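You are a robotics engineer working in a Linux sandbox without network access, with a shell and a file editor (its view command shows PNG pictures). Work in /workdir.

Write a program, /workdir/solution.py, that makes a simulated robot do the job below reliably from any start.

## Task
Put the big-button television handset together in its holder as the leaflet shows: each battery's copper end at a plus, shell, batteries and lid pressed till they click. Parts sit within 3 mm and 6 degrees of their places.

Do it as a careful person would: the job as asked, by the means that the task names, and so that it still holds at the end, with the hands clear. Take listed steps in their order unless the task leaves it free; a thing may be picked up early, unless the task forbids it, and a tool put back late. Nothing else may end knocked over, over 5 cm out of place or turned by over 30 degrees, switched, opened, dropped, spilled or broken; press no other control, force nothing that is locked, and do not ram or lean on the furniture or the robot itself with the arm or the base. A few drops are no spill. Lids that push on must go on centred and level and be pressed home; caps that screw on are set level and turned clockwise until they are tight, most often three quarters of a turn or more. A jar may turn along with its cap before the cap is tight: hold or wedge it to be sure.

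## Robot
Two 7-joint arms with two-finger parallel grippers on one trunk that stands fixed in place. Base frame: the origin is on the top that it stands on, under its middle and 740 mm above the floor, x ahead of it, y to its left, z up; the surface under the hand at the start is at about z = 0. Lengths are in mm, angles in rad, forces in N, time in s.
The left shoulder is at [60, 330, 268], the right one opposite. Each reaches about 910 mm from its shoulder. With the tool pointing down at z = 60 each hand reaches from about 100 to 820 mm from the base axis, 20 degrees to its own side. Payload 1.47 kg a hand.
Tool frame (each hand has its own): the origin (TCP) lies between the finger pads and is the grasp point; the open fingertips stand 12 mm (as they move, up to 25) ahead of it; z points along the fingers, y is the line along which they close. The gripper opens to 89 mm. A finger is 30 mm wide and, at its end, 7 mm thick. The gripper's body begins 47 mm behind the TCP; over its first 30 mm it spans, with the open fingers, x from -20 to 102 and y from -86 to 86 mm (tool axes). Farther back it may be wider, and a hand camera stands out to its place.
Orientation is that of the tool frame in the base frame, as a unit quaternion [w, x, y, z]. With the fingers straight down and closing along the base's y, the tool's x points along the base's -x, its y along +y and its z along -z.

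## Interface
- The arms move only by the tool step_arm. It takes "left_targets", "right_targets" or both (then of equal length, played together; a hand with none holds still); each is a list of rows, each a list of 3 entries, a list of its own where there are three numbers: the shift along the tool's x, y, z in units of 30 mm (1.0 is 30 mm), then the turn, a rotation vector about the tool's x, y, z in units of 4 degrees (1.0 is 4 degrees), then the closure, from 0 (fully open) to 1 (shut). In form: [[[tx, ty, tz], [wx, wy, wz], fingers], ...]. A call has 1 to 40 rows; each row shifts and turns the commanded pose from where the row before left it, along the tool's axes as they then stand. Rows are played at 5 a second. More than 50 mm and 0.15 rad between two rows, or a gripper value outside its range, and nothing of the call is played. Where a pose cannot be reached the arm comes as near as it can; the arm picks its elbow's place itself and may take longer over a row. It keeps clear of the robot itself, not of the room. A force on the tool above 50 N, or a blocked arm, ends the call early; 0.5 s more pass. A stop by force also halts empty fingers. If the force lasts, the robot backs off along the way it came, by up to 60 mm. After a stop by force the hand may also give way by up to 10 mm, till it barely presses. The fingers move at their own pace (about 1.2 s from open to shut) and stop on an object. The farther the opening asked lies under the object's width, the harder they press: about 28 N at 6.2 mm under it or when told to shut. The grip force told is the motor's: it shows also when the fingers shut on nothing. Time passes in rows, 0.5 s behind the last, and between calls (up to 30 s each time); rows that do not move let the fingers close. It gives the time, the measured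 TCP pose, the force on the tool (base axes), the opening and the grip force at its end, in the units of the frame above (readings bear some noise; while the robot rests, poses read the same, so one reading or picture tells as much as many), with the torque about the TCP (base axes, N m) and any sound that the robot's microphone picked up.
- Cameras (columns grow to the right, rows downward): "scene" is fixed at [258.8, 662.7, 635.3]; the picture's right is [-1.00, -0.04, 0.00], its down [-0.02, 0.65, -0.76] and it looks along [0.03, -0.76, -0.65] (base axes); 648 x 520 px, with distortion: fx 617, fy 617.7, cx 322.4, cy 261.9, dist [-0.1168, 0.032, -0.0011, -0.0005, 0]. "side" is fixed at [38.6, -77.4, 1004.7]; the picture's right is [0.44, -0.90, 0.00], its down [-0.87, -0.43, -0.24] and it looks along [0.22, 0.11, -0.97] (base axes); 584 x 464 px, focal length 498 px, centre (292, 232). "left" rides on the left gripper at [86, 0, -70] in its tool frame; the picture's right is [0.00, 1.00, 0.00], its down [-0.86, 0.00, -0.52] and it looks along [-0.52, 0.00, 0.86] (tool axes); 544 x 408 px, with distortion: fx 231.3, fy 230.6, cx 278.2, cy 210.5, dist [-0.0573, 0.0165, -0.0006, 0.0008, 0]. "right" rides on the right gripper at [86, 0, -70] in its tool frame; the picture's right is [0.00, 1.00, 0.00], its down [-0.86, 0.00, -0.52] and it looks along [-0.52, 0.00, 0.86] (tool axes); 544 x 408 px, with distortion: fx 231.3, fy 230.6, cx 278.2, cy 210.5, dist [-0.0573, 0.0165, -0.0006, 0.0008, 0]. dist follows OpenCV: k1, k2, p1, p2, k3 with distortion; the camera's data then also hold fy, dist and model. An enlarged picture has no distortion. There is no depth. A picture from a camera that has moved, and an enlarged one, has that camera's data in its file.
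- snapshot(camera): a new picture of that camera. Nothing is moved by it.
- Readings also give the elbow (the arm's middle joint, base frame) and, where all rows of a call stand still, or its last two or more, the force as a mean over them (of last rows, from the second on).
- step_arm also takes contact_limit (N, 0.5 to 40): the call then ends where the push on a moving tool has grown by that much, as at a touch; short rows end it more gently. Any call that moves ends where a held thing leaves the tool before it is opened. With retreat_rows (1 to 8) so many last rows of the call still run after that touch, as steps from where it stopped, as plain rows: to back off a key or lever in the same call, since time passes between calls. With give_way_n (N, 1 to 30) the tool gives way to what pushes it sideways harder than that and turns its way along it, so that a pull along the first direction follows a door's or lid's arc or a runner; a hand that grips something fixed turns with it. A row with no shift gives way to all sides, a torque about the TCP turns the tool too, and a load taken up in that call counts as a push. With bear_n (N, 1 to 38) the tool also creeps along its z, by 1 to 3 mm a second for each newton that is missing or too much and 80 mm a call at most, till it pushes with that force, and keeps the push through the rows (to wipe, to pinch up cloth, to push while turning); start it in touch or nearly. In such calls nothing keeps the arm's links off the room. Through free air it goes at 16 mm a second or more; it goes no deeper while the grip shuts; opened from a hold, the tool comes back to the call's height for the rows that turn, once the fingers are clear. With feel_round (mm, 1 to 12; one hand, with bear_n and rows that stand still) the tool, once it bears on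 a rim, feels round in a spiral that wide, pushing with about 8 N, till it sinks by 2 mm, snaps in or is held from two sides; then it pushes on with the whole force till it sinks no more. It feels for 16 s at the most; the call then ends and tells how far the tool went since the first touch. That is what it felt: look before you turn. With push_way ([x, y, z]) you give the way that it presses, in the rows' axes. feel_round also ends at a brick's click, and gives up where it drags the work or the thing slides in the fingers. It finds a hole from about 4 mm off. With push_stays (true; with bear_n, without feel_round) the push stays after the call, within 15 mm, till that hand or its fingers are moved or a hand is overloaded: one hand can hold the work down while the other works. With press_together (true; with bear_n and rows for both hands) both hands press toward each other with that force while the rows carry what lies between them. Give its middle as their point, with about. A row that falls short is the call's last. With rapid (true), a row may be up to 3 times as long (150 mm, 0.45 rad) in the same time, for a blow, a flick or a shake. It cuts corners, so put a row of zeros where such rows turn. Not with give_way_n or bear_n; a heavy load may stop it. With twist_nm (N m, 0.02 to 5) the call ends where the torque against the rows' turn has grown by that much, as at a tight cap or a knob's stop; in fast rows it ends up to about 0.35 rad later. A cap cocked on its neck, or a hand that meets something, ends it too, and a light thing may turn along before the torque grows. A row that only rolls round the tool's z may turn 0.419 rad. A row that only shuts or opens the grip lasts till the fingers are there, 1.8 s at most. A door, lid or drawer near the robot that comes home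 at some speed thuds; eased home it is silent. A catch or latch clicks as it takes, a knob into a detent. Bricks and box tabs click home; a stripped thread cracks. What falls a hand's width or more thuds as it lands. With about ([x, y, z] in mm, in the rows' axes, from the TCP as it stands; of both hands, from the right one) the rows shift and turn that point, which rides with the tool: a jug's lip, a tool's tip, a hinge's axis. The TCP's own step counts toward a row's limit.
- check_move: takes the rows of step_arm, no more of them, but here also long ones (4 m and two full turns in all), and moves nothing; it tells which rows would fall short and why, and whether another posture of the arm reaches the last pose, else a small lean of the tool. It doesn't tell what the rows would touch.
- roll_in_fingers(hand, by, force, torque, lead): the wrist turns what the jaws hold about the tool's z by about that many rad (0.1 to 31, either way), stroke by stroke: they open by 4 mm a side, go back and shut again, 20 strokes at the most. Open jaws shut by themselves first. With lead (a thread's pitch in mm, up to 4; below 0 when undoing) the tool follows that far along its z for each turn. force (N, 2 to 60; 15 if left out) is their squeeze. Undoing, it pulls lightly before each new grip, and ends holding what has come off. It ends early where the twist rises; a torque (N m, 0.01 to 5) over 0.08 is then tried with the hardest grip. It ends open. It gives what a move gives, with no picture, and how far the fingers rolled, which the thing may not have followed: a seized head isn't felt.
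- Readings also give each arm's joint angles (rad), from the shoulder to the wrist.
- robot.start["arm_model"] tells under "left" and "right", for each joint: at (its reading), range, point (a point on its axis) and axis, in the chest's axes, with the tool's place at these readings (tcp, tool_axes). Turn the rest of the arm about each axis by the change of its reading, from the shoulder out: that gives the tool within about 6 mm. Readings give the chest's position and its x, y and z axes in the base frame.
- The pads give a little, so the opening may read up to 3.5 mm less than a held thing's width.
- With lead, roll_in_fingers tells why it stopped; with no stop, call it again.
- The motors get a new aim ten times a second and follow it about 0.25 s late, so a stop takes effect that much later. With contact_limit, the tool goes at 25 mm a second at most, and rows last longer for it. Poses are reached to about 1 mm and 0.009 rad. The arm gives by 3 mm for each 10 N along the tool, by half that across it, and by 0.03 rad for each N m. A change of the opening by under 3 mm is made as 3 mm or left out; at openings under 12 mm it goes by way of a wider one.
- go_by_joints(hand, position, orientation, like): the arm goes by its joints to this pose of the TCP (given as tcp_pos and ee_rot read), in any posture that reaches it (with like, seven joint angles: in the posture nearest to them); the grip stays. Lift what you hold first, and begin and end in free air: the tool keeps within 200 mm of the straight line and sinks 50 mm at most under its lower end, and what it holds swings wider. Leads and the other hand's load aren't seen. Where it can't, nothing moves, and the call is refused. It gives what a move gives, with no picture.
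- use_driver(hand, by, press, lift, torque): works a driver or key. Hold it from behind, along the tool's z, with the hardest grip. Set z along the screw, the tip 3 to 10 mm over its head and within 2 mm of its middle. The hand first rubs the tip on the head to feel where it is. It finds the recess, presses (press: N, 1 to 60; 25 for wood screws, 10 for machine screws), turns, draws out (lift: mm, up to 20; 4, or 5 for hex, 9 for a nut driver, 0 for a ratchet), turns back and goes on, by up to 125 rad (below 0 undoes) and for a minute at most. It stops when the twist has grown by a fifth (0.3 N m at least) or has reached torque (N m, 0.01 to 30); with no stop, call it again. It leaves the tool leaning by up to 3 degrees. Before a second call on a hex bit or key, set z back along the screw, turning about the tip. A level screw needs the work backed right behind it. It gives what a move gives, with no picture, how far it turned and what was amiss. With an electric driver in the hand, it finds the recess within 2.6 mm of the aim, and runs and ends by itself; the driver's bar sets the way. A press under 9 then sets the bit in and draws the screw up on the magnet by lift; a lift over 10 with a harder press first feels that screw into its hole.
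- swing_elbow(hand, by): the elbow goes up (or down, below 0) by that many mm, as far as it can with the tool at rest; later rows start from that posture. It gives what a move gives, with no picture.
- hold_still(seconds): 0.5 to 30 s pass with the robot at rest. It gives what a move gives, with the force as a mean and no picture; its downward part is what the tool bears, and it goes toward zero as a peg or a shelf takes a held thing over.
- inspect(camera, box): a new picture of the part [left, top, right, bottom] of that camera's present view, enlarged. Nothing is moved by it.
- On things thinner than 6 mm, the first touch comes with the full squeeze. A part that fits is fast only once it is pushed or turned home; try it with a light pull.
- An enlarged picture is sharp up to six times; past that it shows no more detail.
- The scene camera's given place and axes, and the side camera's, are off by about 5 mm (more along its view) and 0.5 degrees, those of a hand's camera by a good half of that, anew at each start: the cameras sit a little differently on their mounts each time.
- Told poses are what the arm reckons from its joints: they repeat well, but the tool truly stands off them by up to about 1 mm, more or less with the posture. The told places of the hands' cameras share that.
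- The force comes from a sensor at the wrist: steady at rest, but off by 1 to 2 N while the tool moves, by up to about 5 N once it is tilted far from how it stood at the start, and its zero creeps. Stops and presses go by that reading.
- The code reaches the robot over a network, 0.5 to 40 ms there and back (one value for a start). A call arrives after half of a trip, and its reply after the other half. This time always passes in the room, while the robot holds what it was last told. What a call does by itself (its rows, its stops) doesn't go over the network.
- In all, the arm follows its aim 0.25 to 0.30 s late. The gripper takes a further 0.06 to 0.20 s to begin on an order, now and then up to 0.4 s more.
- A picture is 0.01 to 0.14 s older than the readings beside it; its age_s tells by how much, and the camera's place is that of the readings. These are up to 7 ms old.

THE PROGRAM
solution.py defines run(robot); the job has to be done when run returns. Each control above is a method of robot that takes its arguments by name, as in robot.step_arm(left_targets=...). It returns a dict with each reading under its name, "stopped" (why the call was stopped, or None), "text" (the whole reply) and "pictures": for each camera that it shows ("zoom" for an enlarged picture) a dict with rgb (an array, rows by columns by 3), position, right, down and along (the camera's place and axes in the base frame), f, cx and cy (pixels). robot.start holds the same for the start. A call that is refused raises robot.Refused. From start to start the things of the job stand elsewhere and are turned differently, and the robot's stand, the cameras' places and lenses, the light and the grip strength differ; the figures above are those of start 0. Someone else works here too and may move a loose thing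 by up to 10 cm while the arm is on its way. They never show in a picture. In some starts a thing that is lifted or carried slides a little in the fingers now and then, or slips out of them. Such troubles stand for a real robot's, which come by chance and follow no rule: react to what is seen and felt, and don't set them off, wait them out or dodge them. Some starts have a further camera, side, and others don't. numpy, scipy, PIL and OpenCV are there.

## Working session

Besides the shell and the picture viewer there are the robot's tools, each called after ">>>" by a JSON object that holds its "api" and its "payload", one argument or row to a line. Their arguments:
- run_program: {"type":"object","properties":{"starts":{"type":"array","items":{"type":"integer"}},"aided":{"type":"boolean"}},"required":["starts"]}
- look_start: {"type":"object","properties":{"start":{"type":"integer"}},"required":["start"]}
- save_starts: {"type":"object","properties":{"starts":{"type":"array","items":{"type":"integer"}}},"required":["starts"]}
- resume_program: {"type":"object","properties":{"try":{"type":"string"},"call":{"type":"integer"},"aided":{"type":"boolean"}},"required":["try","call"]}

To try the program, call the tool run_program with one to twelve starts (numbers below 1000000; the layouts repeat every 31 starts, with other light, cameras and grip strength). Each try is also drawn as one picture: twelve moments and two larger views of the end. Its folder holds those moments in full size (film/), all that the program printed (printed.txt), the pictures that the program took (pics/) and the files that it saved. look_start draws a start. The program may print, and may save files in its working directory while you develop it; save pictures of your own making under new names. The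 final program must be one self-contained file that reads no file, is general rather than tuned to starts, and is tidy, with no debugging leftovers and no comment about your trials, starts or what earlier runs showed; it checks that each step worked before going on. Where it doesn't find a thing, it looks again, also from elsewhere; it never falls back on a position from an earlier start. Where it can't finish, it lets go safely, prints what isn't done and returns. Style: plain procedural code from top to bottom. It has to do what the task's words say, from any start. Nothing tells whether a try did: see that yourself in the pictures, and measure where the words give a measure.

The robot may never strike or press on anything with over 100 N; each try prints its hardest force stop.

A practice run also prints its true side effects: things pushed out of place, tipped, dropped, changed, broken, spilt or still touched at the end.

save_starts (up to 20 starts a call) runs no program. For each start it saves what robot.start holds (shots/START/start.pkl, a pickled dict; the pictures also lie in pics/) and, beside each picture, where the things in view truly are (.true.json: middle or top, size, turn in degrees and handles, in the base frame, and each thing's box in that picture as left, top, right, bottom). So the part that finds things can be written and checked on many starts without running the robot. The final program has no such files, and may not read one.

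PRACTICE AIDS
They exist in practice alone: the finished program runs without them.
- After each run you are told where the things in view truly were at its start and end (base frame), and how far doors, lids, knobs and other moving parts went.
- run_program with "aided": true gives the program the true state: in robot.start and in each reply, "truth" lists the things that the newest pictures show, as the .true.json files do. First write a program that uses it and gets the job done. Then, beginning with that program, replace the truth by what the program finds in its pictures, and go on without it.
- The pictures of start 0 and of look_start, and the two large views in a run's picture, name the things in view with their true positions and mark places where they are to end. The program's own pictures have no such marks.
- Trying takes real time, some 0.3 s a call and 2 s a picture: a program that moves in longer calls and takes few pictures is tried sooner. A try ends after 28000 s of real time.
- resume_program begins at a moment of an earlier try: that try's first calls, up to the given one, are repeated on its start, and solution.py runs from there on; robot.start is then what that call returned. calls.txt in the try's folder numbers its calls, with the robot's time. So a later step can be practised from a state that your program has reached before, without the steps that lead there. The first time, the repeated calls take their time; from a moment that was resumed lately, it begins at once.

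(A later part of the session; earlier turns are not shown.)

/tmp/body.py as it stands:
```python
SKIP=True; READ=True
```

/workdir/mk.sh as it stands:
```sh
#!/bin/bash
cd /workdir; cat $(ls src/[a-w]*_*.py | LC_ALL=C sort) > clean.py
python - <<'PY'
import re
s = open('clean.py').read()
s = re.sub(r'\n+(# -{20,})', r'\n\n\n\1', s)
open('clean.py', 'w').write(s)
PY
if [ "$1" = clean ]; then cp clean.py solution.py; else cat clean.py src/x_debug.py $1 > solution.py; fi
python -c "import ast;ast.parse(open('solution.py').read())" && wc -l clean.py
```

```bash
cd /workdir && sed -n 480,940p solution.py
```

```text
    parts = np.concatenate([(np.arange(count) + 1) / (count + 1) for count in counts])
    along = np.repeat(ends - starts, counts, 0)
    points = np.repeat(starts, counts, 0) + parts[:, None] * along
    normals = np.cross(points - eye, along)
    outward = np.where((normals * (points - (low + high).mean(0) / 2)).sum(1) < 0, -1, 1)
    normals *= (outward / norm(normals, axis=1))[:, None]
    return np.c_[apply(solid.axes, points), normals @ solid.axes[:3, :3].T, np.tile(solid.tint, (len(points), 1))]


def visible_edges(picture, model, frame):
    eye = apply(inv(frame), picture.pose[:3, 3])
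    edges = np.vstack([prism_edges(solid, eye) for solid in model])
    pixels = project(picture, apply(frame, edges[:, :3]))
    edges = edges[((pixels > 5) & (pixels < np.array(picture.rgb.shape[1::-1]) - 6)).all(1)]
    for other, place in [(model, frame), *picture.in_front]:
        points = apply(inv(place) @ frame, edges[:, :3])
        edges = edges[~hidden(points, apply(inv(place), picture.pose[:3, 3]), other)]
    return edges[:, :3], edges[:, 3:6], edges[:, 6:]


def sample(image, pixels):
    flat = pixels.reshape(len(pixels), -1, 2).astype(np.float32)
    return cv2.remap(image, flat, None, cv2.INTER_LINEAR, borderMode=cv2.BORDER_REPLICATE).reshape(
        *pixels.shape[:-1], 3)


def contrast(change, tints):
    """The strength of edges from the change of colour across them (edge, trial, colour)."""
    tinted = np.maximum((change * tints[:, None]).sum(2), 0)
    return np.where(tints.any(1)[:, None], tinted, norm(change, axis=2))


def pixel_size(picture, frame):
    return norm(frame[:3, 3] - picture.pose[:3, 3]) / picture.focal[0]


def search(picture, model, frames, span):
    """Of the frames, each shifted level by up to span mm, the one whose edges show best; gives it and its score."""
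    ticks = np.linspace(-span, span, 17)
    shifts = np.stack(np.meshgrid(ticks, ticks, [0]), -1).reshape(-1, 3)
    blur = max(span / 14 / pixel_size(picture, frames[0]), 1)
    image = cv2.GaussianBlur(picture.rgb.astype(np.float32), (0, 0), blur)
    best, most = frames[0], 0
    for frame in frames:
        points, normals, tints = visible_edges(picture, model, frame)
        if len(points) > 10:
            some = slice(None, None, len(points) // 150 + 1)
            points, normals = apply(frame, points[some]), normals[some] @ frame[:3, :3].T
            across = project(picture, points + 0.1 * normals) - project(picture, points)
            across *= (blur / norm(across, axis=1))[:, None]
            pixels = project(picture, points[:, None] + shifts)
            change = sample(image, pixels - across[:, None]) - sample(image, pixels + across[:, None])
            strength = contrast(change, tints[some])
            scores = (strength / (strength + 10)).sum(0) / max(len(points), 70)
            if scores.max() > most:
                best, most = pose(shifts[scores.argmax()]) @ frame, scores.max()
    return best, most


def edge_offsets(picture, model, frame, reach):
    """For each edge point: how a twist of the frame moves it, and how far off the picture shows it (or nan)."""
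    points, normals, tints = visible_edges(picture, model, frame)
    if len(points) == 0:
        return np.zeros((0, 7))
    pixels = project(picture, apply(frame, points))
    across = (project(picture, apply(frame, points + 0.01 * normals)) - pixels) * 100
    scale = norm(across, axis=1)
    across /= scale[:, None]
    count = int(np.clip(reach * np.median(scale), 3, 50))
    ticks = np.arange(-count - 1, count + 2)
    strips = (pixels[:, None, None] + ticks[:, None, None] * across[:, None, None]
              + np.arange(-2, 3)[:, None] * (across[:, ::-1] * (1, -1))[:, None, None])
    colours = sample(picture.smooth, strips).mean(2)
    strength = contrast(colours[:, :-2] - colours[:, 2:], tints)
    peaks = (strength[:, 1:-1] >= np.maximum(strength[:, :-2], strength[:, 2:])) & (strength[:, 1:-1] > picture.grain)
    index = (peaks * np.sqrt(strength[:, 1:-1]) * np.exp(-(ticks[2:-2] / count) ** 2)).argmax(1)
    before, peak, after = [strength[np.arange(len(points)), index + k] for k in range(3)]
    offsets = ticks[index + 2] + (after - before) / np.maximum(2 * (2 * peak - before - after), 1e-6)
    return np.c_[normals, np.cross(points, normals), np.where(peaks.any(1), offsets / scale, np.nan)]


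def fit(pictures, model, frame, freedom, reach=1.5):
    """Moves the frame till the model's edges lie on those in the pictures; gives it and the share that do.

    freedom is how far it may be off along (mm) and about (degrees) its own axes."""
    stiffness = (np.array(freedom) * np.repeat([1, np.pi / 180], 3)) ** -2.0
    close = max(0.25, 1.2 * max(pixel_size(picture, frame) for picture in pictures))
    moved = np.zeros(6)
    for within in np.geomspace(max(reach, 2 * close), 2 * close, 6):
        edges = np.vstack([edge_offsets(picture, model, frame, within) for picture in pictures])
        seen = edges[~np.isnan(edges[:, 6])]
        if len(seen) < 20:
            return frame, 0.0
        levers, offsets, step = seen[:, :6], seen[:, 6], np.zeros(6)
        for spread in within * np.array([0.7, 0.5, 0.35, 0.35]):
            weights = (1 + ((offsets - levers @ step) / spread) ** 2) ** -2 / spread ** 2 / 4
            step = np.linalg.solve(levers.T * weights @ levers + np.diag(stiffness),
                                   levers.T * weights @ offsets - stiffness * moved)
        frame, moved = frame @ twist(step[:3], step[3:]), moved + step
    return frame, (abs(offsets - levers @ step) < close).sum() / max(len(edges), 70)


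# ---------------------------------------------------------------- finding things

def height_of(part):
    """The height in its own frame at which a part shows its colour."""
    return 0.0 if part.model is BATTERY else 1.7 if part.model is LID else min(part.model[0].top + 2, 20)


def on_level(view, pixels, z):
    """The points at height z that the view shows at these pixels."""
    matrix = np.vstack([np.c_[np.diag(view.focal), view.centre], (0, 0, 1)])
    lens = np.zeros(5) if view.dist is None else np.array(view.dist, float)
    rays = cv2.undistortPoints(np.array(pixels, float).reshape(-1, 1, 2), matrix, lens)[:, 0]
    rays = np.c_[rays, np.ones(len(rays))] @ view.pose[:3, :3].T
    return view.pose[:3, 3] + rays * ((z - view.pose[2, 3]) / np.minimum(rays[:, 2:], -0.05))


def in_work_area(view, point):
    """Whether a point lies on the table before the leaflet and is not behind the fingers or the robot's mast."""
    for model, frame in [*view.in_front, (MAST, np.eye(4))]:
        if hidden(apply(inv(frame), [point]), apply(inv(frame), view.pose[:3, 3]), model)[0]:
            return False
    if job.bench is None:
        return norm(point) < 1000
    if min(norm(point[:2] - column) for column in SHOULDER.values()) < 75:
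        return False
    x, y, _ = apply(inv(job.bench), point)
    return -460 < x < 400 and -380 < y < (330 if x < -200 else 175 if x < 245 else 135)


def colour_masks(view, part):
    """Where the view has about the part's colour, at several thresholds; the grey parts are a little bluish."""
    white = np.median(view.smooth[:250].reshape(-1, 3), 0).astype(np.float32)
    hue, saturation, value = cv2.split(cv2.cvtColor(view.rgb / white, cv2.COLOR_RGB2HSV))
    if part.colour is not None:
        near = abs(wrap(hue - part.colour[0])) < (28 if part.model is BOARD else 13)
        return [near & (saturation > share * part.colour[1]) for share in (0.3, 0.5, 0.75, 0.9)]
    bands = [(0, high) for high in (0.45, 0.55, 0.65, 0.75)]
    if part.trail:
        bands += [(low, low + 0.33) for low in (0.3, 0.37, 0.44, 0.52, 0.6)]
    red, _, blue = cv2.split(view.smooth / white)
    shades = [(low < value) & (value < high) for low, high in bands]
    shades += [(blue > ratio * red) & (blue < 0.9) for ratio in (1.07, 1.14)]
    return [(saturation < 0.28) & shade for shade in shades]


def has_colour(view, part, frame):
    """Whether the view shows a small part's colour where that part would be."""
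    points, _, tints = visible_edges(view, part.model, frame)
    inside = (points[(tints != WOOD).any(1)] + (0, 0, height_of(part))) / 2
    columns, rows = project(view, apply(frame, inside)).astype(int).T
    return len(points) > 30 and np.any(colour_masks(view, part), 0)[rows, columns].mean() > 0.5


def patches(view, part):
    """Frames of the patches in the view that have about the part's colour and size, the likeliest first."""
    found, astray = [], bool(part.trail)
    thinnest = 1 + 2 * (part.patch[1] // 20) * astray
    for mask in colour_masks(view, part):
        mask = cv2.morphologyEx(mask.astype(np.uint8), cv2.MORPH_OPEN, np.ones((thinnest, thinnest)))
        for contour in cv2.findContours(mask, cv2.RETR_LIST, cv2.CHAIN_APPROX_SIMPLE)[0]:
            if cv2.contourArea(contour, True) < -6:
                outline = on_level(view, contour, part.rest + height_of(part))[:, :2].astype(np.float32)
                centre, size, angle = cv2.minAreaRect(outline)
                misfit = abs((np.sort(size)[::-1] - part.patch) / (9 + 0.14 * part.patch)).max()
                filled = cv2.contourArea(outline) / (size[0] * size[1] + 1)
                if misfit < 1 + 0.6 * astray and filled > 0.55 and in_work_area(view, np.array([*centre, part.rest])):
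                    found.append((misfit - filled, pose((*centre, part.rest), angle + 90 * (size[0] < size[1]))))
    frames = []
    for misfit, frame in sorted(found, key=lambda entry: entry[0]):
        if all(norm(frame[:3, 3] - other[:3, 3]) > 9 for other in frames):
            frames.append(frame)
    return frames


def along_sight(picture, point, z):
    """The point at height z that the picture shows in the same spot as the given one."""
    eye = picture.pose[:3, 3]
    return eye + (point - eye) * (z - eye[2]) / (point[2] - eye[2])


def lying(picture, part, frame, z, roll=0.0, pitch=0.0):
    """The frame of a part that shows where the given one does, but lies at that height and tilt."""
    middle = (0, 0, height_of(part))
    tilted = pose(along_sight(picture, apply(frame, middle), z + middle[2]), yaw_of(frame), pitch)
    return tilted @ twist(turn=(np.radians(roll), 0, 0)) @ inv(pose(middle))


def plain_lies(picture, part, frame):
    """The ways in which a part that is laid out or set down may lie, each with its freedom."""
    ways = [(z, 0) for z in {part.rest, part.foot}]
    if part.model is BATTERY:
        ways += [(13.25, 0), (9.9, 12.7), (9.9, -12.7)]
    depth = 5 if part is job.shell else 0.15
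    return [(lying(picture, part, frame, z, 0, slope), (5, 5, depth + bool(slope), 0.01, 0.1 + bool(slope), 10))
            for z, slope in ways]


def stray_lies(picture, part, frame):
    """The ways in which a part that has fallen may lie, each with its freedom."""
    roll, pitch = np.minimum(900 / part.patch[::-1], 25) * (part.model is not BATTERY, 1)
    tilts = set(product((0, roll, -roll), (0, pitch, -pitch)))
    if part.button:
        tilts |= {(180, 0), *[tilt for angle in (68, -68, 120, -120) for tilt in ((angle, 0), (0, angle))]}
        levels = (0, 19)
    else:
        tilts |= {(2 * roll, 0), (-2 * roll, 0), (0, 2 * pitch), (0, -2 * pitch)}
        levels = (0, 12, 24, 42) if job.back.seated else (0, 12, 24)
    frames = [frame] + [lying(picture, part, frame, part.foot + z, *tilt) for z, tilt in product(levels, tilts)]
    return [(frame, (6, 6, 10, roll + 0.01, pitch, 15)) for frame in frames]


def fit_ribs(picture, lid, frame):
    """The frame that a lid which shows there would have if it lay on its face, and how well both its ribs show."""
    flat = lying(picture, lid, frame, 0, pitch=180)
    flat, _ = search(picture, LID, [flat @ pose(yaw=turn) for turn in range(-4, 5, 2)], 7)
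    return flat, min(fit([picture], [rib], flat, (1, 1.5, 0.5, 0.1, 0.1, 1), 2)[1] for rib in LID[1:])


def match(pictures, part, frame, turns, span):
    """The best fit of a part that lies within span mm of the frame, turned about so far; gives frame and share."""
    def likeliest(lies):
        found = []
        for lie, freedom in lies(pictures[0], part, frame):
            middle = pose(apply(lie, (0, 0, height_of(part))))
            frames = [middle @ pose(yaw=turn) @ inv(middle) @ lie for turn in turns]
            found.append((*search(pictures[0], part.model, frames, span), freedom))
        return sorted(found, key=lambda entry: -entry[1])[:14]

    fits = [fit(pictures, part.model, found, freedom, 2.2) for found, _, freedom in likeliest(plain_lies)]
    for found, _, freedom in likeliest(stray_lies) if part.trail else []:
        found, _ = fit(pictures, part.model, found, freedom, 2.2 + 0.02 * part.patch[0])
        found, share = fit(pictures, part.model, found, freedom, 2.2)
        fits.append((found, share - 0.05))
    found, share = max(fits, key=lambda entry: entry[1])
    if part.model is LID:
        overturned, ribs = fit_ribs(pictures[0], part, found)
        if ribs > 0.3:
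            return overturned, share + ribs - 0.3
    return found, share


def identify(view, part, patch, slack=0):
    """Fits the part to an enlarged picture of a patch, or of what lies near it; gives its frame and share."""
    span = 7 + 0.02 * part.patch[0] + slack
    picture = enlarge(view, apply(patch, (0, 0, height_of(part))), 1.2 * part.patch[0] + 26 + 2 * span)
    turns = range(0, part.symmetry, 10)
    if part.model is BATTERY and not slack:
        return max((match([picture], part, patch @ pose(yaw=turn) @ pose((5, 0, 0)), range(-12, 13, 4), span)
                    for turn in (0, 180)), key=lambda entry: entry[1])
    if not (part.button or part.model is BATTERY):
        skews = range(-15, 16, 3) if slack else range(-6, 7, 2)
        turns = [turn + skew for turn in range(0, part.symmetry, 180) for skew in skews]
    return match([picture], part, patch, turns, span)


def level(frame):
    return pose((*frame[:2, 3], 0), yaw_of(frame))


def search_views():
    """Views in which to look for the holder: those of the start, then new ones from high up."""
    yield from [job.first_views[name] for name in ("scene", "right", "left", "side") if name in job.first_views]
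    for way in (-45, 0, 45):
        for hand in SIDE:
            yaw = way * SIDE[hand]
            go(hand, hand_pose((*(SHOULDER[hand] + 380 * pose(yaw=yaw)[:2, 0]), 330), yaw), 330)
            yield snapshot(hand)
            yield snapshot("scene")


def shell_in(view):
    """The front shell's frame as the view shows it, or None."""
    for patch in patches(view, job.shell)[:3]:
        frame, share = identify(view, job.shell, patch)
        if share > 0.5:
            return frame
    return None


def find_holder():
    for view in search_views():
        frame = shell_in(view)
        if frame is not None:
            job.bench = level(frame)
            return
    raise Unfinished("the front shell was not found")


def close_ups(part, frame, span=0):
    """Enlarged pictures of a part that is taken to be at that frame."""
    span = max(span, min(part.patch[0] + 40, 110))
    return [enlarge(hand_view(job.hand), apply(frame, (*spot, height_of(part))), span) for spot in part.spots]


def shell_model():
    """What there is to see of the front shell."""
    return [hole for hole, part in zip(HOLES, job.parts) if not part.seated] + RIM + POSTS


def calibrate(hand):
    """Finds how the hand's camera really sits, and the shell's true place, from views of the shell."""
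    job.mount[hand] = (np.eye(4), 1.0)
    model, middle = shell_model(), pose((0, 0, 17))
    out = job.bench[:2, 3] - SHOULDER[hand]
    shots = []
    for wound, distance, sight in ((40, 260, (-0.3, 0, 1)), (100, 170, (-0.6, 0.35, 1)), (200, 170, (-0.5, -0.3, 1)),
                                   (150, 220, (-0.2, 0.3, 1))):
        yaw = np.degrees(np.arctan2(out[1], out[0])) + SIDE[hand] * wound
        views = [viewpoint(apply(job.bench, (0, 0, 17)), distance, yaw + turn, 0, sight)
                 for turn in (0, 15, -15, 30, -30, 45, -45)]
        go(hand, min(views, key=lambda frame: max(strain(hand, frame), 10)), 100)
        if not shots and len(job.mount) == 1:
            seen = shell_in(snapshot(hand))
            job.bench = job.bench if seen is None else level(seen)
        pictures = close_ups(job.shell, job.bench)
        frame, _ = search(pictures[0], model, [lying(pictures[0], job.shell, job.bench, z) for z in (-7, 0, 7)], 8)
        for _ in range(2):
            frame, share = fit(pictures, model, frame, (5, 5, 5, 1, 1, 2), 2.5)
        if share > 0.55:
            shots.append((pictures, frame))
    if len(shots) < 2:
        del job.mount[hand]
        return

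    def misfit(x):
        errors = [x / (3, 3, 4, 0.4, 0.4, 0.4, 0.5, 50, 50, 0.7, 50)]
        for pictures, frame in shots:
            seen = inv(pictures[0].pose) @ frame @ middle
            seen[2, 3] *= 1 + x[6] / 100
            error = inv(job.bench @ pose(x[7:10], x[10]) @ middle) @ pictures[0].pose @ twist(
                x[:3], np.radians(x[3:6])) @ seen
            errors += [error[:3, 3] / 0.2, np.degrees(turn_of(error)) / (0.2, 0.2, 0.06)]
        return np.concatenate(errors)

    job.bench = level(job.bench)
    x = least_squares(misfit, np.zeros(11)).x
    job.mount[hand] = (twist(x[:3], np.radians(x[3:6])), 1 + x[6] / 100)
    job.shell.place = job.bench = job.bench @ pose(x[7:10], x[10])


def use(hand):
    """Makes this the working hand."""
    if hand != job.hand:
        park(OTHER[hand])
        job.hand = hand


def calibrate_hands():
    """Calibrates the camera of each hand that reaches the holder, the nearer one last."""
    for hand in sorted(SIDE, key=lambda hand: -norm(job.bench[:2, 3] - SHOULDER[hand])):
        if min(strain(hand, job.bench @ hand_pose((0, 0, 100), yaw)) for yaw in range(0, 360, 90)) < 10:
            use(hand)
            calibrate(hand)
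    if not job.mount:
        raise Unfinished("no hand's camera shows the front shell")
    if job.hand not in job.mount:
        use(*job.mount)


def off_holder(frame):
    return (abs(apply(inv(job.bench), frame[:3, 3])[:2]) > (111, 41)).any()


def is_new(part, frame):
    """Whether what shows at that frame is not another part, whose place is known."""
    return all(norm(frame[:3, 3] - other.place[:3, 3]) > 7 for other in job.parts
               if other.place is not None and (other.model is part.model or not other.seated))


def pick_out(view, part, guesses):
    """The frame at which the view shows a missing part, at a patch or near one of the guesses, or None."""
    spots = [patch for patch in patches(view, part) if is_new(part, patch) and (part.trail or off_holder(patch))]
    best, most = None, 0.58
    for spot, slack in [*product(spots[:4], [0]), *product(guesses, [6])]:
        frame, share = identify(view, part, spot, slack)
        if share > most and is_new(part, frame) and (part.patch[0] > 100 or has_colour(view, part, frame)):
            best, most = frame, share
        if most > 0.72:
            break
    return best


def blind(frame, point):
    """Whether the robot's mast hides the point from the camera of a hand at that pose."""
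    return hidden(np.array([point]), apply(frame, CAMERA), MAST)[0]


def look_down(point, distance, heading):
    """Has the working hand look down on the point, along the heading if that is easy; tells whether it can."""
    def cost(frame):
        return effort(job.hand, frame) + 10 * abs(np.sin(np.radians(yaw_of(frame) - heading)))

    job.closure[job.hand] = 0.0
    views = [viewpoint(point, distance, heading + turn, lean) for turn in range(0, 360, 30) for lean in (15, 0, -15)]
    for view in sorted(views, key=cost):
        if strain(job.hand, view) < 100 and not blind(view, point) and in_reach(job.hand, view, 100):
            return go(job.hand, view, 100)
    return False


def survey(part):
    """Makes sure, from close by, of a part that has been found astray; forgets its trail if it lies as if set down."""
    frame, part.place = part.place, None
    if look_down(apply(frame, (0, 0, height_of(part))), 140 + 0.45 * part.patch[0], yaw_of(frame) + 90):
        frame, share = identify(hand_view(job.hand), part, frame)
        if share > (0.55 if part.button else 0.7) and is_new(part, frame):
            part.place = frame
            if frame[2, 2] > 0.9999 and min(abs(frame[2, 3] - z) for z in (part.rest, part.foot)) < 0.5:
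                part.trail = []


def look_for(part):
    """Looks where a part may have fallen, then over the table from one place after another, till it shows."""
    across = yaw_of(job.bench) + 90
    looks = [(apply(job.bench, (*spot, 0)), 340, across, []) for spot in (
        (0, -120), (0, 60), (-190, -20), (190, -60), (-170, -170), (60, -220), (-200, 130), (0, 0))]
    if part.trail:
        middle = np.mean([frame[:3, 3] for frame in part.trail], 0)
        guesses = [] if part.button else part.trail
        looks = [(middle, 220 + 0.4 * part.patch[0], heading, guesses) for heading in (across, across + 90)] + looks
    for hand, (point, distance, heading, guesses) in product(sorted(job.mount, key=job.hand.__ne__), looks):
        use(hand)
        if not look_down(point, distance, heading):
            continue
        view = snapshot(hand)
        for other in job.parts:
            if other.place is None:
                other.place = pick_out(view, other, guesses if other is part else [])
        if part.place is not None and part.trail:
            survey(part)
        if part.place is not None:
            return
    if part.trail:
        raise Unfinished(f"the {part.name} was not found")
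    lose(part, [job.bench])
    look_for(part)


def lose(part, frames):
    """Notes that a part may have fallen near those frames."""
    part.place, part.trail = None, []
    for frame in frames:
        spot = raised(level(frame), part.foot + (40 if job.back.seated else 15))
        if all(norm(spot[:3, 3] - other[:3, 3]) > 12 for other in part.trail):
            part.trail.append(spot)


# ---------------------------------------------------------------- taking parts

# A way of taking a part is the hand, its turn against the part and its slant: how far it leans, is set off along the
# fingers' width and is turned off the square. A part that is taken at a slant is set down and taken anew.
SLANTS = sorted((60 * any(slant) + np.dot(np.abs(slant), (1.3, 1, 1)), slant)
                for slant in product((0, 22, -22, 35, -35), (0, 11, -11), (0, 12, -12, 25, -25)))


def grip(part, turn, lean=0, aside=0, skew=0):
    """The hand's pose in the frame of a part that it takes."""
    dip = min(part.patch[turn % 180 // 90] / 2, 15) * np.tan(np.radians(abs(lean)))
    fingertips = hand_pose((part.handle, 0, part.tips + max(dip - 1.9, 0)), turn + skew, lean)
```

```bash
cd /workdir && sed -n 940,1400p solution.py
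```

```text
    fingertips = hand_pose((part.handle, 0, part.tips + max(dip - 1.9, 0)), turn + skew, lean)
    return fingertips @ pose((aside, 0, -tip_length(part.widths[turn % 180])))


def surroundings(part):
    """The models and frames of the things that stand about a part."""
    things = [(other.model + SLAB * (other.model is BOARD), other.place) for other in job.parts
              if other.name != part.name and other.place is not None]
    if part.model is BATTERY and 12.5 < part.place[2, 3] < 14 and not part.trail:
        things.append((PEGS, part.place))
    return things + [(BENCH + POSTS, job.bench)]


def covered(points, things):
    """The share of the points that lie in or under one of the things."""
    return np.any([hidden(apply(inv(frame), points), apply(inv(frame), (0, 0, 1e5)), model)
                   for model, frame in things], 0).mean()


def crowding(part, frame, width, spare):
    """How badly other things stand in the way of fingers that come down on a part, open to its width and to spare."""
    shares = []
    for margin in (0, 4):
        edge = (width + spare) / 2 + margin
        fingers = [(x, side * y, tip_length(width) - back) for x in np.linspace(-16 - margin, 16 + margin, 9)
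                   for side in (-1, 1) for y, back in ((width / 2 + 1, 0), (edge, 0), (edge + 7, 0), (edge + 12, 10))]
        shares.append(covered(apply(frame, fingers), surroundings(part)))
    return 150 * (shares[0] > 0) + 400 * shares[0] + 200 * shares[1]


def best_way(part):
    """The best way of taking a part and, where it fits several ways round, the best seat."""
    seats = [part.seat @ pose(yaw=turn) for turn in range(0, 360, part.symmetry)]
    if part.model is LID:
        seats = [min(seats, key=lambda seat: norm(turn_of(inv(part.base.place @ seat) @ part.place)))]
    best, least = None, np.inf
    for (awkwardness, slant), axis, half in product(SLANTS, part.widths, part.faces):
        if awkwardness - 40 > least or (slant[2] and not (part.button or (part.model is BATTERY and axis))):
            continue
        start = part.place @ grip(part, axis + half, *slant)
        failures = [(20, 60)[way[2] == slant] for way in part.failed if way[1] % 180 == axis]
        hindrance = (awkwardness + crowding(part, start, part.widths[axis], part.play) + 0.6 * part.widths[axis]
                     + sum(failures) + 100 * blind(raised(start, 35), part.place[:3, 3]))
        for hand, seat in product(job.mount, seats):
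            way, end = (hand, axis + half, slant), part.base.place @ seat @ grip(part, axis + half)
            cost = (hindrance + effort(hand, start) + strain(hand, end) + 60 * (hand != job.hand)
                    + 0.08 * abs(winding(hand, start) - winding(hand, end))
                    + 80 * part.failed.count(way) + 1000 * (way in part.barred) - 40 * (way == part.way))
            if cost < least:
                best, least = (way, seat), cost
    return best


def plan(part):
    """Settles the way of taking a part. One that lies far back shows that the leaflet ends short of it."""
    x, y, _ = apply(inv(job.bench), part.place[:3, 3])
    if y > 160:
        job.leaflet_end = np.clip(x + 25, job.leaflet_end, -175)
    for _ in range(40):
        part.way, part.seat = best_way(part)
        hand, part.turn, part.slant = part.way
        part.grip, part.width = grip(part, part.turn, *part.slant), part.widths[part.turn % 180]
        use(hand)
        straighten(hand)
        job.closure[hand] = 1 - (part.width + 20) / 89
        if in_reach(hand, raised(part.place @ part.grip, 35), CROSSING, part.place @ part.grip):
            return
        part.barred.append(part.way)


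def hover(frame, opening):
    """Takes the empty hand to where its camera shows what lies under that pose."""
    job.closure[job.hand] = 1 - opening / 89
    return go(job.hand, raised(frame, 35), CROSSING)


def locate(part):
    """Takes a close look at a loose part and tells whether it is still there, and the right way up."""
    frame, share = match(close_ups(part, part.place), part, part.place, (-4, 0, 4), 7)
    if share > 0.45:
        part.place = frame
    else:
        part.failed.append(part.way)
        lose(part, [part.place])
    return part.place is not None and part.place[2, 2] > 0


def holding(part):
    """Whether the fingers, told to shut, stand at the part's width."""
    set_opening(job.hand, 0)
    return abs(job.now[job.hand + "_opening"] - part.width) < 3


def grasp(part):
    """Comes down on a part with open fingers and shuts them; tells whether they hold it."""
    hand, goal = job.hand, part.place @ part.grip
    doubt = 2 if part.trail else 0
    job.closure[hand] = 1 - (part.width + part.play) / 89
    creep(hand, backed(goal, -doubt * (2.5 if part.model is LID else 1)), backed(goal, 14))
    # Fingers that stop a little high still hold a battery by its flat ends, though not by its round sides.
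    by_ends = part.model is BATTERY and part.turn % 180 == 90
    if above(hand, goal) > part.shallow + doubt + 2 * by_ends:
        return False
    squared = part.place @ pose(yaw=part.slant[2])
    part.held = inv(goal) @ squared
    part.held[[0, 2], 3] = (inv(tool(hand)) @ squared)[[0, 2], 3]
    job.load = part
    return holding(part)


def let_go(part):
    if job.closure[job.hand] == 1:
        set_opening(job.hand, max(job.now[job.hand + "_opening"], part.width) + 8)
    part.held = job.load = None
    lift(job.hand, 30)


def pick_up(part):
    """Takes a part that has been found; tells whether that worked."""
    plan(part)
    if not (part.button or part.trail) and hover(part.base.place @ part.seat @ grip(part, part.turn), 60):
        measure_base(part)
    if hover(raised(part.place, 20 * bool(part.trail)) @ part.grip, part.width + 20):
        if not (part.trail or (locate(part) and best_way(part)[0] == part.way)):
            return False
        if grasp(part):
            return True
        let_go(part)
        lose(part, [part.place])
    part.failed.append(part.way)
    return False


def room_for(part):
    """Points just above the ground, in a part's frame, that cover it and the room for the fingers round it."""
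    return list(product(*[np.linspace(-1, 1, 9) * (size / 2 + 30) for size in part.patch], [1 - part.foot]))


def free_spot(part):
    """A place on the bare table where the part is easy to set down and to take."""
    things, room, options = surroundings(part), room_for(part), []
    for x, y in product(np.arange(-200, 80 - part.patch[0] / 2, 20), range(-190, 31, 20)):
        spot = pose(apply(job.bench, (x, y, part.foot)), yaw_of(part.place))
        cost = 2000 * covered(apply(spot, room), things) + 0.05 * norm((spot - part.place)[:2, 3])
        for turn in range(0, 360, 45 if part.tipping else 360):
            frame, again = spot @ pose(yaw=turn, pitch=part.tipping), spot @ pose(yaw=turn) @ grip(part, part.turn)
            options.append((cost + effort(job.hand, frame @ part.grip) + strain(job.hand, again), frame))
    return min(options, key=lambda option: option[0])[1]


def set_down(part):
    """Sets the held part down on the bare table; if it has been lost, notes where."""
    hand, place = job.hand, free_spot(part)
    goal, drawn_out = place @ inv(part.held), not off_holder(tool(hand) @ part.held)
    if holding(part):
        go(hand, raised(goal, 15), CROSSING)
    if holding(part):
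        creep(hand, raised(goal, -5))
        part.place, part.trail = pose((*(tool(hand) - goal)[:2, 3], 0)) @ place, []
    else:
        lose(part, [frame @ part.held for frame in (*job.way, tool(hand)) if norm((frame - tool(hand))[:3, 3]) < 75])
    part.way = None
    part.failed.clear()
    part.barred.clear()
    let_go(part)
    if drawn_out and part.place is not None:
        settle_shell()


def turn_over(part):
    """Takes a tumbled button by the sides of its flange and sets it down a good way nearer to upright."""
    stem, side = part.place[:3, 2], int(abs(part.place[2, 1]) < abs(part.place[2, 0]))
    across = np.cross(stem, (0, 0, 1))
    if len(part.model[0].corners) == 4:
        across = np.copysign(1, across @ part.place[:3, side]) * part.place[:3, side]
    flange = pose(apply(part.place, (0, 0, 6.6)), np.degrees(np.arctan2(-across[0], across[1])))
    stand_in = copy(part)
    vars(stand_in).update(place=flange, widths={0: part.patch[side]}, handle=-4, tips=-4, foot=10, shallow=0, play=10,
                          faces=(0,), tipping=50)
    if pick_up(stand_in):
        set_down(stand_in)
    lose(part, stand_in.trail or [stand_in.place])


def flip(lid):
    """Takes the overturned lid near one edge, swings it past upright over the table and lets it topple."""
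    hand, things, spot = job.hand, surroundings(lid), level(lid.place)
    hull = np.vstack([scale * HAND_CORNERS for scale in (0.6, 0.9, 1.2)])

    def cost(frame):
        return (effort(hand, frame) + 2000 * covered(apply(raised(frame, -10), hull), things)
                + 1000 * (not in_reach(hand, raised(frame, 35), CROSSING, frame)))

    starts = {turn: spot @ pose(yaw=turn) @ hand_pose((16, 0, 0), 0, 55) @ pose((15, 0, -23))
              for turn in range(0, 360, 90)}
    turn = min(starts, key=lambda turn: cost(starts[turn]) + crowding(lid, starts[turn], lid.widths[turn % 180], 14))
    lid.failed.append((hand, turn, (0, 0, 0)))
    if hover(starts[turn], lid.widths[turn % 180] + 14):
        creep(hand, raised(starts[turn], -5))
        lift(hand, 2)
        set_opening(hand, 0)
        end = min((spot @ hand_pose((0, 0, 72), way, -50) for way in range(0, 360, 30)), key=cost)
        if go(hand, raised(end, 25), CROSSING):
            creep(hand, end)
        let_go(lid)
    lose(lid, [spot])


# ---------------------------------------------------------------- putting parts in

def sits_well(part):
    """Looks at the held part and tells whether it sits in the fingers well enough to be put in."""
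    frame = tool(job.hand) @ part.held
    pictures, freedom = close_ups(part, frame), (*np.roll((2, 0.4), part.turn % 180 // 90), 0.1, 0.2, 0.2, 0.2)
    seen, share = fit(pictures, part.model, frame, freedom, 2)
    slid = max(fit(pictures, part.model, raised(frame, -by), freedom, 2)[1] for by in (3, 6, 9, 12))
    if part.patch[0] > 100 and share > 0.6:
        # The fingers centre a part only across its width; a long one shows well where it sits along its length.
        part.held[0, 3] = (inv(tool(job.hand)) @ seen)[0, 3]
        frame = tool(job.hand) @ part.held
    return share > max(slid - 0.17, 0.2) and norm(seen[:3, 3] - frame[:3, 3]) < 1.8


def measure_base(part):
    """Brings the place of what the part goes into up to date, if the camera shows enough of it."""
    base = part.base
    pictures = close_ups(part, base.place @ part.seat, 120)
    for picture in pictures:
        picture.in_front += [(other.model, other.place) for other in job.parts if other.seated and other.base is base]
        if part.held is not None:
            picture.in_front.append((part.model, tool(job.hand) @ part.held))
    model = shell_model() if base is job.shell else base.model
    near, far = [fit(pictures, model, start, (1.5, 1.5, 0.03, 0.02, 0.02, 0.4), 2)
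                 for start in (base.place, search(pictures[0], model, [base.place], 4)[0])]
    frame, share = far if far[1] > near[1] + 0.1 else near
    if share > 0.4:
        base.place = frame


def in_seat(part, frame):
    """Whether a part at that frame lies in its seat, or near enough to it to be pressed home."""
    error, slack = inv(part.base.place @ part.seat) @ frame, 1.8 if part.press else 1
    return norm(error[:3, 3]) < 2.8 * slack and abs(wrap(yaw_of(error), part.symmetry)) < 4.5 and error[2, 2] > 0.985


def seen_seated(part):
    """The frame at which the camera, from where it is, shows a part in its seat, or None."""
    seat = part.base.place @ part.seat
    pictures, freedom = close_ups(part, seat), (2, 2, 0.3, 0.3, 0.3, 3)
    frame, share = fit(pictures, part.model, seat, freedom, 2.5)
    if part.model is BIG or part.model is ROUND:
        # Only its square stem shows how a round button is turned.
        frame, _ = search(pictures[0], part.model[2:3], [frame @ pose(yaw=turn) for turn in range(-44, 46, 2)], 0.5)
        frame, share = fit(pictures, part.model, frame, freedom, 2.5)
    return frame if share >= (0.4 if part.press else 0.6) and in_seat(part, frame) else None


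def shows_seated(part):
    """Tells whether a part that has been let go shows in its seat; if not, it counts as lost."""
    part.place = seen_seated(part)
    if part.place is None:
        lose(part, [*part.trail, part.base.place @ part.seat])
    return part.place is not None


def lower_in(part):
    """Lowers the held part into its seat, feeling for it if need be; tells whether it got there."""
    if part.button:
        measure_base(part)
    hand, home = job.hand, part.base.place @ part.seat @ inv(part.held)
    goal = raised(home, part.release)
    # A button that catches is tried at spots close by, since feeling round would shake those that are already in.
    for attempt in range(7 if part.button else 1):
        aside = pose(0.6 * bool(attempt) * pose(yaw=150 * attempt)[:3, 0])
        if attempt:
            lift(hand, 5)
        creep(hand, aside @ goal, aside @ raised(home, part.entry + 2))
        if above(hand, goal) > part.leeway:
            bear(hand, 6, 5)
        if above(hand, goal) <= part.leeway:
            break
    else:
        bear(hand, 6, 5, feel_round=3)
    if above(hand, goal) < part.leeway + 0.4:
        # The fingers need to be over the shell's rim to open, and a first lift may only take the push off.
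        for _ in range(3):
            if part.button and above(hand, goal) < -0.3:
                lift(hand, -above(hand, goal))
        return True
    # A long part that has slid down in the fingers is in all the same, and would take the shell along if drawn out.
    return part.patch[0] > 100 and seen_seated(part) is not None


def put_in(part):
    """Carries the held part to its seat, lets go of it there and looks at it; if it won't go in, sets it down."""
    clicks = job.clicks
    over = raised(part.base.place @ part.seat, part.entry + 5) @ inv(part.held)
    if go(job.hand, over, CROSSING) and sits_well(part) and (lower_in(part) or job.clicks > clicks):
        let_go(part)
    else:
        set_down(part)
        if part.place is not None:
            return
    hover(part.base.place @ part.seat @ part.grip, part.width + 24)
    shows_seated(part)


def touch(part, spots, turns=(0, 180)):
    """Sets shut fingertips down towards the handiest of these spots of a part; tells whether the hand got there."""
    hand = job.hand
    goals = [hand_pose(spot + (0, 0, 24.3), yaw_of(part.place) + turn)
             for spot, turn in product(apply(part.place, spots), turns)]
    goal = min(goals, key=lambda at: effort(hand, at) + crowding(part, at, 0, 0) + norm((at - part.place)[:2, 3]))
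    set_opening(hand, 0)
    if not go(hand, raised(goal, 45), CROSSING):
        return False
    creep(hand, goal, raised(goal, 12))
    return True


def press_home(part, clicks):
    """Presses on a part with shut fingers; tells whether more than so many clicks have been heard by then."""
    if touch(part, [(0, 0, part.press - 2)]):
        for force in (12, 22, 32):
            bear(job.hand, force, 8)
            if job.clicks > clicks:
                break
        lift(job.hand, 30)
    return job.clicks > clicks


def settle_shell():
    """Presses and stirs the handset down into its holder, since a part that is drawn out of it may lift it."""
    hand, middle = job.hand, [part for part in job.parts if part.seated and abs(part.seat[0, 3]) < 3]
    top = max([17] + [part.seat[2, 3] + solid.top for part in middle for solid in part.model])
    if touch(job.shell, [(2, 0, top - 2)]):
        for radius in (0, 1.5, 2.5, 4):
            ring = [pose(radius * pose(yaw=way)[:3, 0]) @ job.aim[hand] for way in range(0, 360, 30)]
            play(hand, ring + [job.aim[hand]], bear_n=6)
            if above(hand, job.shell.place) < top + tip_length(0) + 0.7:
                break
        lift(hand, 30)


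def drag(part):
    """Draws a part that is hemmed in a little way into the clear; the back shell is drawn by its battery bay."""
    things, room = surroundings(part), apply(part.place, room_for(part))
    shift = min((pose(35 * pose(yaw=way)[:3, 0]) for way in range(0, 360, 30)),
                key=lambda shift: covered(apply(shift, room), things))
    spots = list(product(np.linspace(-0.5, 0.5, 5) * part.patch[0], np.linspace(-0.3, 0.3, 3) * part.patch[1], [0]))
    if touch(part, [(-49.5, 0, 10)]) if part is job.back else touch(part, spots, range(0, 360, 15)):
        start = job.aim[job.hand]
        play(job.hand, [start] * 5 + line(start, shift @ start, 3), bear_n=4, give_way_n=8)
        lift(job.hand, 30)
    part.failed.append(part.failed[-1])
    lose(part, [part.place, shift @ part.place])


# ---------------------------------------------------------------- the job

def begin(robot):
    job.robot, job.now = robot, dict(robot.start)
    job.mount, job.closure, job.bench, job.hand, job.clicks = {}, {"left": 0.0, "right": 0.0}, None, None, 0
    job.leaflet_end, job.load = -300, None
    job.aim = {hand: tool(hand) for hand in SIDE}
    job.shell = thing("front shell", HOLES, None, (196, 56), spots=[(-45, 0), (45, 0)])
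    job.parts = handset_parts(job.shell)
    job.back = job.parts[9]
    job.first_views = {name: prepared(picture, name) for name, picture in robot.start["pictures"].items()}
    for hand in SIDE:
        job.first_views[hand].on_tool = inv(tool(hand)) @ job.first_views[hand].pose


def assemble(part):
    """Takes a part and puts it in; one that lies askew or is hard to get at is first set down in the clear."""
    clicks, presses = job.clicks, 0
    for _ in range(20):
        if part.place is None:
            look_for(part)
        if in_seat(part, part.place) and presses < 2:
            if part.press is None or press_home(part, clicks):
                part.place = part.base.place @ part.seat if part.press else part.place
                part.trail, part.seated = [], True
                return
            presses += 1
            lose(part, [part.place])
        elif len(part.failed) % 4 == 3 and off_holder(part.place):
            drag(part)
        elif part.model is LID and part.place[2, 2] < 0:
            flip(part)
        elif part.button and part.place[2, 2] < 0.6:
            turn_over(part)
        elif pick_up(part):
            presses = 0
            if part.trail or any(part.slant):
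                set_down(part)
            else:
                put_in(part)
    raise Unfinished(f"the {part.name} would not go in")


def check_buttons(buttons):
    """Looks the buttons over, since putting in one may have nudged another, and sees to any that is out of place."""
    for heading in (90, 0, 45):
        if buttons and look_down(apply(job.bench, (0, 0, 25)), 190, yaw_of(job.bench) + heading):
            buttons = [part for part in buttons if not shows_seated(part)]
    for part in buttons:
        part.seated = False
        assemble(part)


def plus_ahead(picture, seat):
    """How much brighter the cross stroke of a plus shows at a battery seat's +x end than at the other, -1 to 1."""
    strokes = [[[(end * x, y + along, -5.25) for along in np.linspace(-2.5, 2.5, 6)]
                for x, y in product(np.linspace(13, 17, 9), range(-2, 3))] for end in (1, -1)]
    ahead, behind = sample(picture.smooth, project(picture, apply(seat, strokes))).mean(3).min(2).max(1)
    return (ahead - behind) / (ahead + behind)


def read_marks(batteries):
    """Turns each battery's seat so that the copper end comes to lie at the plus that is printed in the bay."""
    bay = apply(job.back.place, (-49.5, 0, 9))
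    for heading in (90, 0, 45):
        if look_down(bay, 150, yaw_of(job.bench) + heading):
            measure_base(batteries[0])
            picture = enlarge(hand_view(job.hand), bay, 80)
            readings = [plus_ahead(picture, job.back.place @ part.seat) for part in batteries]
            if min(readings) < -0.12 and max(readings) > 0.12:
                for part, reading in zip(batteries, readings):
                    part.seat = part.seat @ pose(yaw=180 * (reading < 0))
                return
    raise Unfinished("the plus marks could not be read")


def withdraw():
    """Sets down what is held and takes the hand clear."""
    if job.load:
        set_down(job.load)
    if job.hand:
        park(job.hand)


def run(robot):
    begin(robot)
    *buttons, board, back, first_battery, second_battery, lid = job.parts
    try:
        find_holder()
        calibrate_hands()
        for part in buttons:
            assemble(part)
        check_buttons(buttons)
        assemble(board)
        assemble(back)
        read_marks([first_battery, second_battery])
        assemble(first_battery)
        assemble(second_battery)
        assemble(lid)
        print("The handset is put together.")
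    except (Unfinished, robot.Refused) as trouble:
        print(f"Stopped: {trouble}. Not fitted:", ", ".join(part.name for part in job.parts if not part.seated))
    withdraw()
```

```bash
cd /workdir && cat seq.py | head -40; cat tr.py; cat rs.py; python seq.py 107_start274 | head -80
```

```text
import sys
for r in sys.argv[1:]:
    L=[l.split() for l in open(f'runs/{r}/calls.txt')]
    t=0;out=[]
    for l in L:
        n=int(l[0]);tt=float(l[1]);nm={'step_arm':'s','inspect':'I','snapshot':'P','check_move':'c','swing_elbow':'E','go_by_joints':'J'}.get(l[3],l[3])
        out.append((f'[{n}]' if nm=='c' else '')+nm+(f'{tt-t:.1f}' if nm in 'sEJ' else ''));t=tt
    print(r,' '.join(out));print()
_tl=open('turn.txt','w'); _last=[None]
_call0=call
def call(name,**a):
    r=_call0(name,**a)
    t=r.get('truth')
    if t:
        if _last[0] is None: print(str(t)[:600],file=_tl); _last[0]=0
        items=t if isinstance(t,list) else t.get('things',t)
        s=[]
        for o in items:
            if 'round button' in str(o.get('name')): s.append(f"{o['name'][:3]} {o.get('centre')} {[v for k,v in o.items() if k in('yaw','tilt')]}")
        fr=sys._getframe(1); names=[]
        while fr and len(names)<7: names.append(fr.f_code.co_name); fr=fr.f_back
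        if s: print(_calls[0],round(job.now['time_s']),name[:4],'/'.join(n for n in names if n not in('call','play','w'))[:30],' | '.join(s),file=_tl,flush=True)
    return r
"""rs.py RUN CALL [body.py]: build a solution that resumes from a saved state"""
import sys,base64,subprocess,glob
run,call=sys.argv[1],int(sys.argv[2])
S=base64.b64encode(open(max(f for f in glob.glob(f"runs/{run}/state*.pkl") if int(f[-8:-4])<=call),"rb").read()).decode()
body=open(sys.argv[3]).read() if len(sys.argv)>3 else ''
open('/tmp/extra.py','w').write(f'''
import base64
def begin(robot):
    load_state(robot,pickle.loads(base64.b64decode("{S}")))
    _calls[0]={call}; job.now.setdefault('time_s',0); call("hold_still",seconds=0.5)
def find_holder(): pass
def calibrate_hands(): pass
_as0=assemble
def assemble(part):
    if not part.seated: _as0(part)
_cb=check_buttons; _rm=read_marks
def check_buttons(b):
    if not job.parts[8].seated and not SKIP: _cb(b)
def read_marks(b):
    if not SKIP or not READ: _rm(b)
SKIP=False; READ=False
'''+body)
subprocess.run(['./mk.sh','/tmp/extra.py'])
107_start274 I E1.5 s5.1 E0.9 s1.8 P I I I s2.9 I I s4.0 I I s2.6 I I s5.3 E1.6 s3.6 I I E1.3 s2.5 I I E1.3 s3.8 I I s2.6 I I [35]c s3.8 P I I I I I I I I I I I I I [51]c s2.8 I s3.2 s1.4 s2.6 I I s1.7 s0.9 s1.4 s1.0 I [64]c s2.2 I s3.4 s1.4 s3.7 I I s1.6 s1.0 s1.2 s1.3 s1.0 I [78]c s4.4 I s4.1 s1.4 s1.2 s2.8 s0.7 s2.4 s1.0 s1.4 [89]c s2.1 I s3.3 s1.4 E0.8 s2.8 I I s1.7 s0.9 s1.2 s1.4 s0.9 I [104]c s1.7 P I I I I [111]c E1.1 s1.6 P I I I I I I E1.2 [122]c E0.8 s2.4 I s3.5 s1.3 s3.4 I I s1.7 s1.0 s0.9 s1.4 s1.0 I [137]c s3.8 s2.5 J4.7 E0.9 s1.4 I s3.2 s1.4 s3.1 J0.8 E1.0 s3.2 I I s1.5 s1.6 s1.0 s0.9 s1.2 s1.3 s1.0 I [160]c s2.4 I s3.4 s1.4 E1.2 s3.2 I I s1.6 s1.0 s1.1 s1.4 s1.0 I [175]c s1.8 I s3.4 s1.4 E1.1 s2.7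 I I s1.7 s1.0 s1.3 s1.0 I [189]c s2.6 I s3.4 s1.4 s2.9 I I s1.7 s1.2 s1.3 s1.0 I [202]c s1.4 I I I I I I I I [212]c s1.1 I I s1.8 I I s3.3 s1.3 s2.4 I I s2.2 s1.2 s1.3 s1.0 I I [230]c s3.1 I I s2.2 I I s3.2 s2.0 s3.3 I I s2.4 s1.6 s1.4 s1.3 s1.0 I I s1.8 s1.2 s3.4 s2.2 s2.1 s1.4 [255]c s3.8 I I [259]c s3.6 I s4.6 I s3.5 s1.1 s5.2 I s1.5 s0.9 s1.4 s1.0 I s1.4 s0.9 s3.7 s2.2 s1.4 [278]c s3.1 I s5.5 I s3.5 s1.7 s5.8 I s1.4 s1.5 s1.4 s0.9 I s1.9 s3.1 s3.5 s2.2 s1.3 [297]c s0.9 I s2.0 I s3.3 s2.0 s3.3 I s1.8 s1.6 s1.9 s1.4 s0.9 I s1.8 s1.0 s3.3 s2.2 s1.3 s7.2
```

```bash
cd /workdir && python chk.py 107_start274 107_start267 107_start269 107_start268; cat chk.py; head -30 runs/107_start274/calls.txt | cut -c1-200
```

```text
import sys,glob,cv2,numpy as np
rows=[]
for r in sys.argv[1:]:
    run=f'runs/{r}'
    calls=[l.split() for l in open(f'{run}/calls.txt')]
    ins=[int(c[0]) for c in calls if c[3]=='inspect']; zs=sorted(glob.glob(f'{run}/pics/*_zoom.png'))
    # the look-over is the last run of exactly eight zooms after a move
    names={int(c[0]):c[3] for c in calls}
    starts=[n for n in ins if names.get(n-1) in('step_arm','swing_elbow') and all(names.get(n+k)=='inspect' for k in range(8))]
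    n=starts[-1]
    ims=[cv2.resize((np.clip(cv2.imread(zs[ins.index(n+k)])/255*1.2,0,1)**0.75*255).astype(np.uint8),(200,150)) for k in range(8)]
    row=np.hstack(ims); cv2.putText(row,f'{r} {n}',(5,16),0,0.5,(0,255,255),1); rows.append(row)
cv2.imwrite('v/x.jpg',np.vstack(rows))
1 0.1 s inspect
2 1.6 s swing_elbow
3 6.7 s step_arm
4 7.6 s swing_elbow
5 9.4 s step_arm
6 9.4 s snapshot
7 9.4 s inspect
8 9.6 s inspect
9 9.6 s inspect
10 12.5 s step_arm
11 12.5 s inspect
12 12.5 s inspect
13 16.5 s step_arm
14 16.5 s inspect
15 16.6 s inspect
16 19.2 s step_arm
17 19.2 s inspect
18 19.2 s inspect
19 24.5 s step_arm
20 26.1 s swing_elbow
21 29.7 s step_arm
22 29.7 s inspect
23 29.7 s inspect
24 31.0 s swing_elbow
25 33.5 s step_arm
26 33.6 s inspect
27 33.6 s inspect
28 34.9 s swing_elbow
29 38.7 s step_arm
30 38.7 s inspect
```

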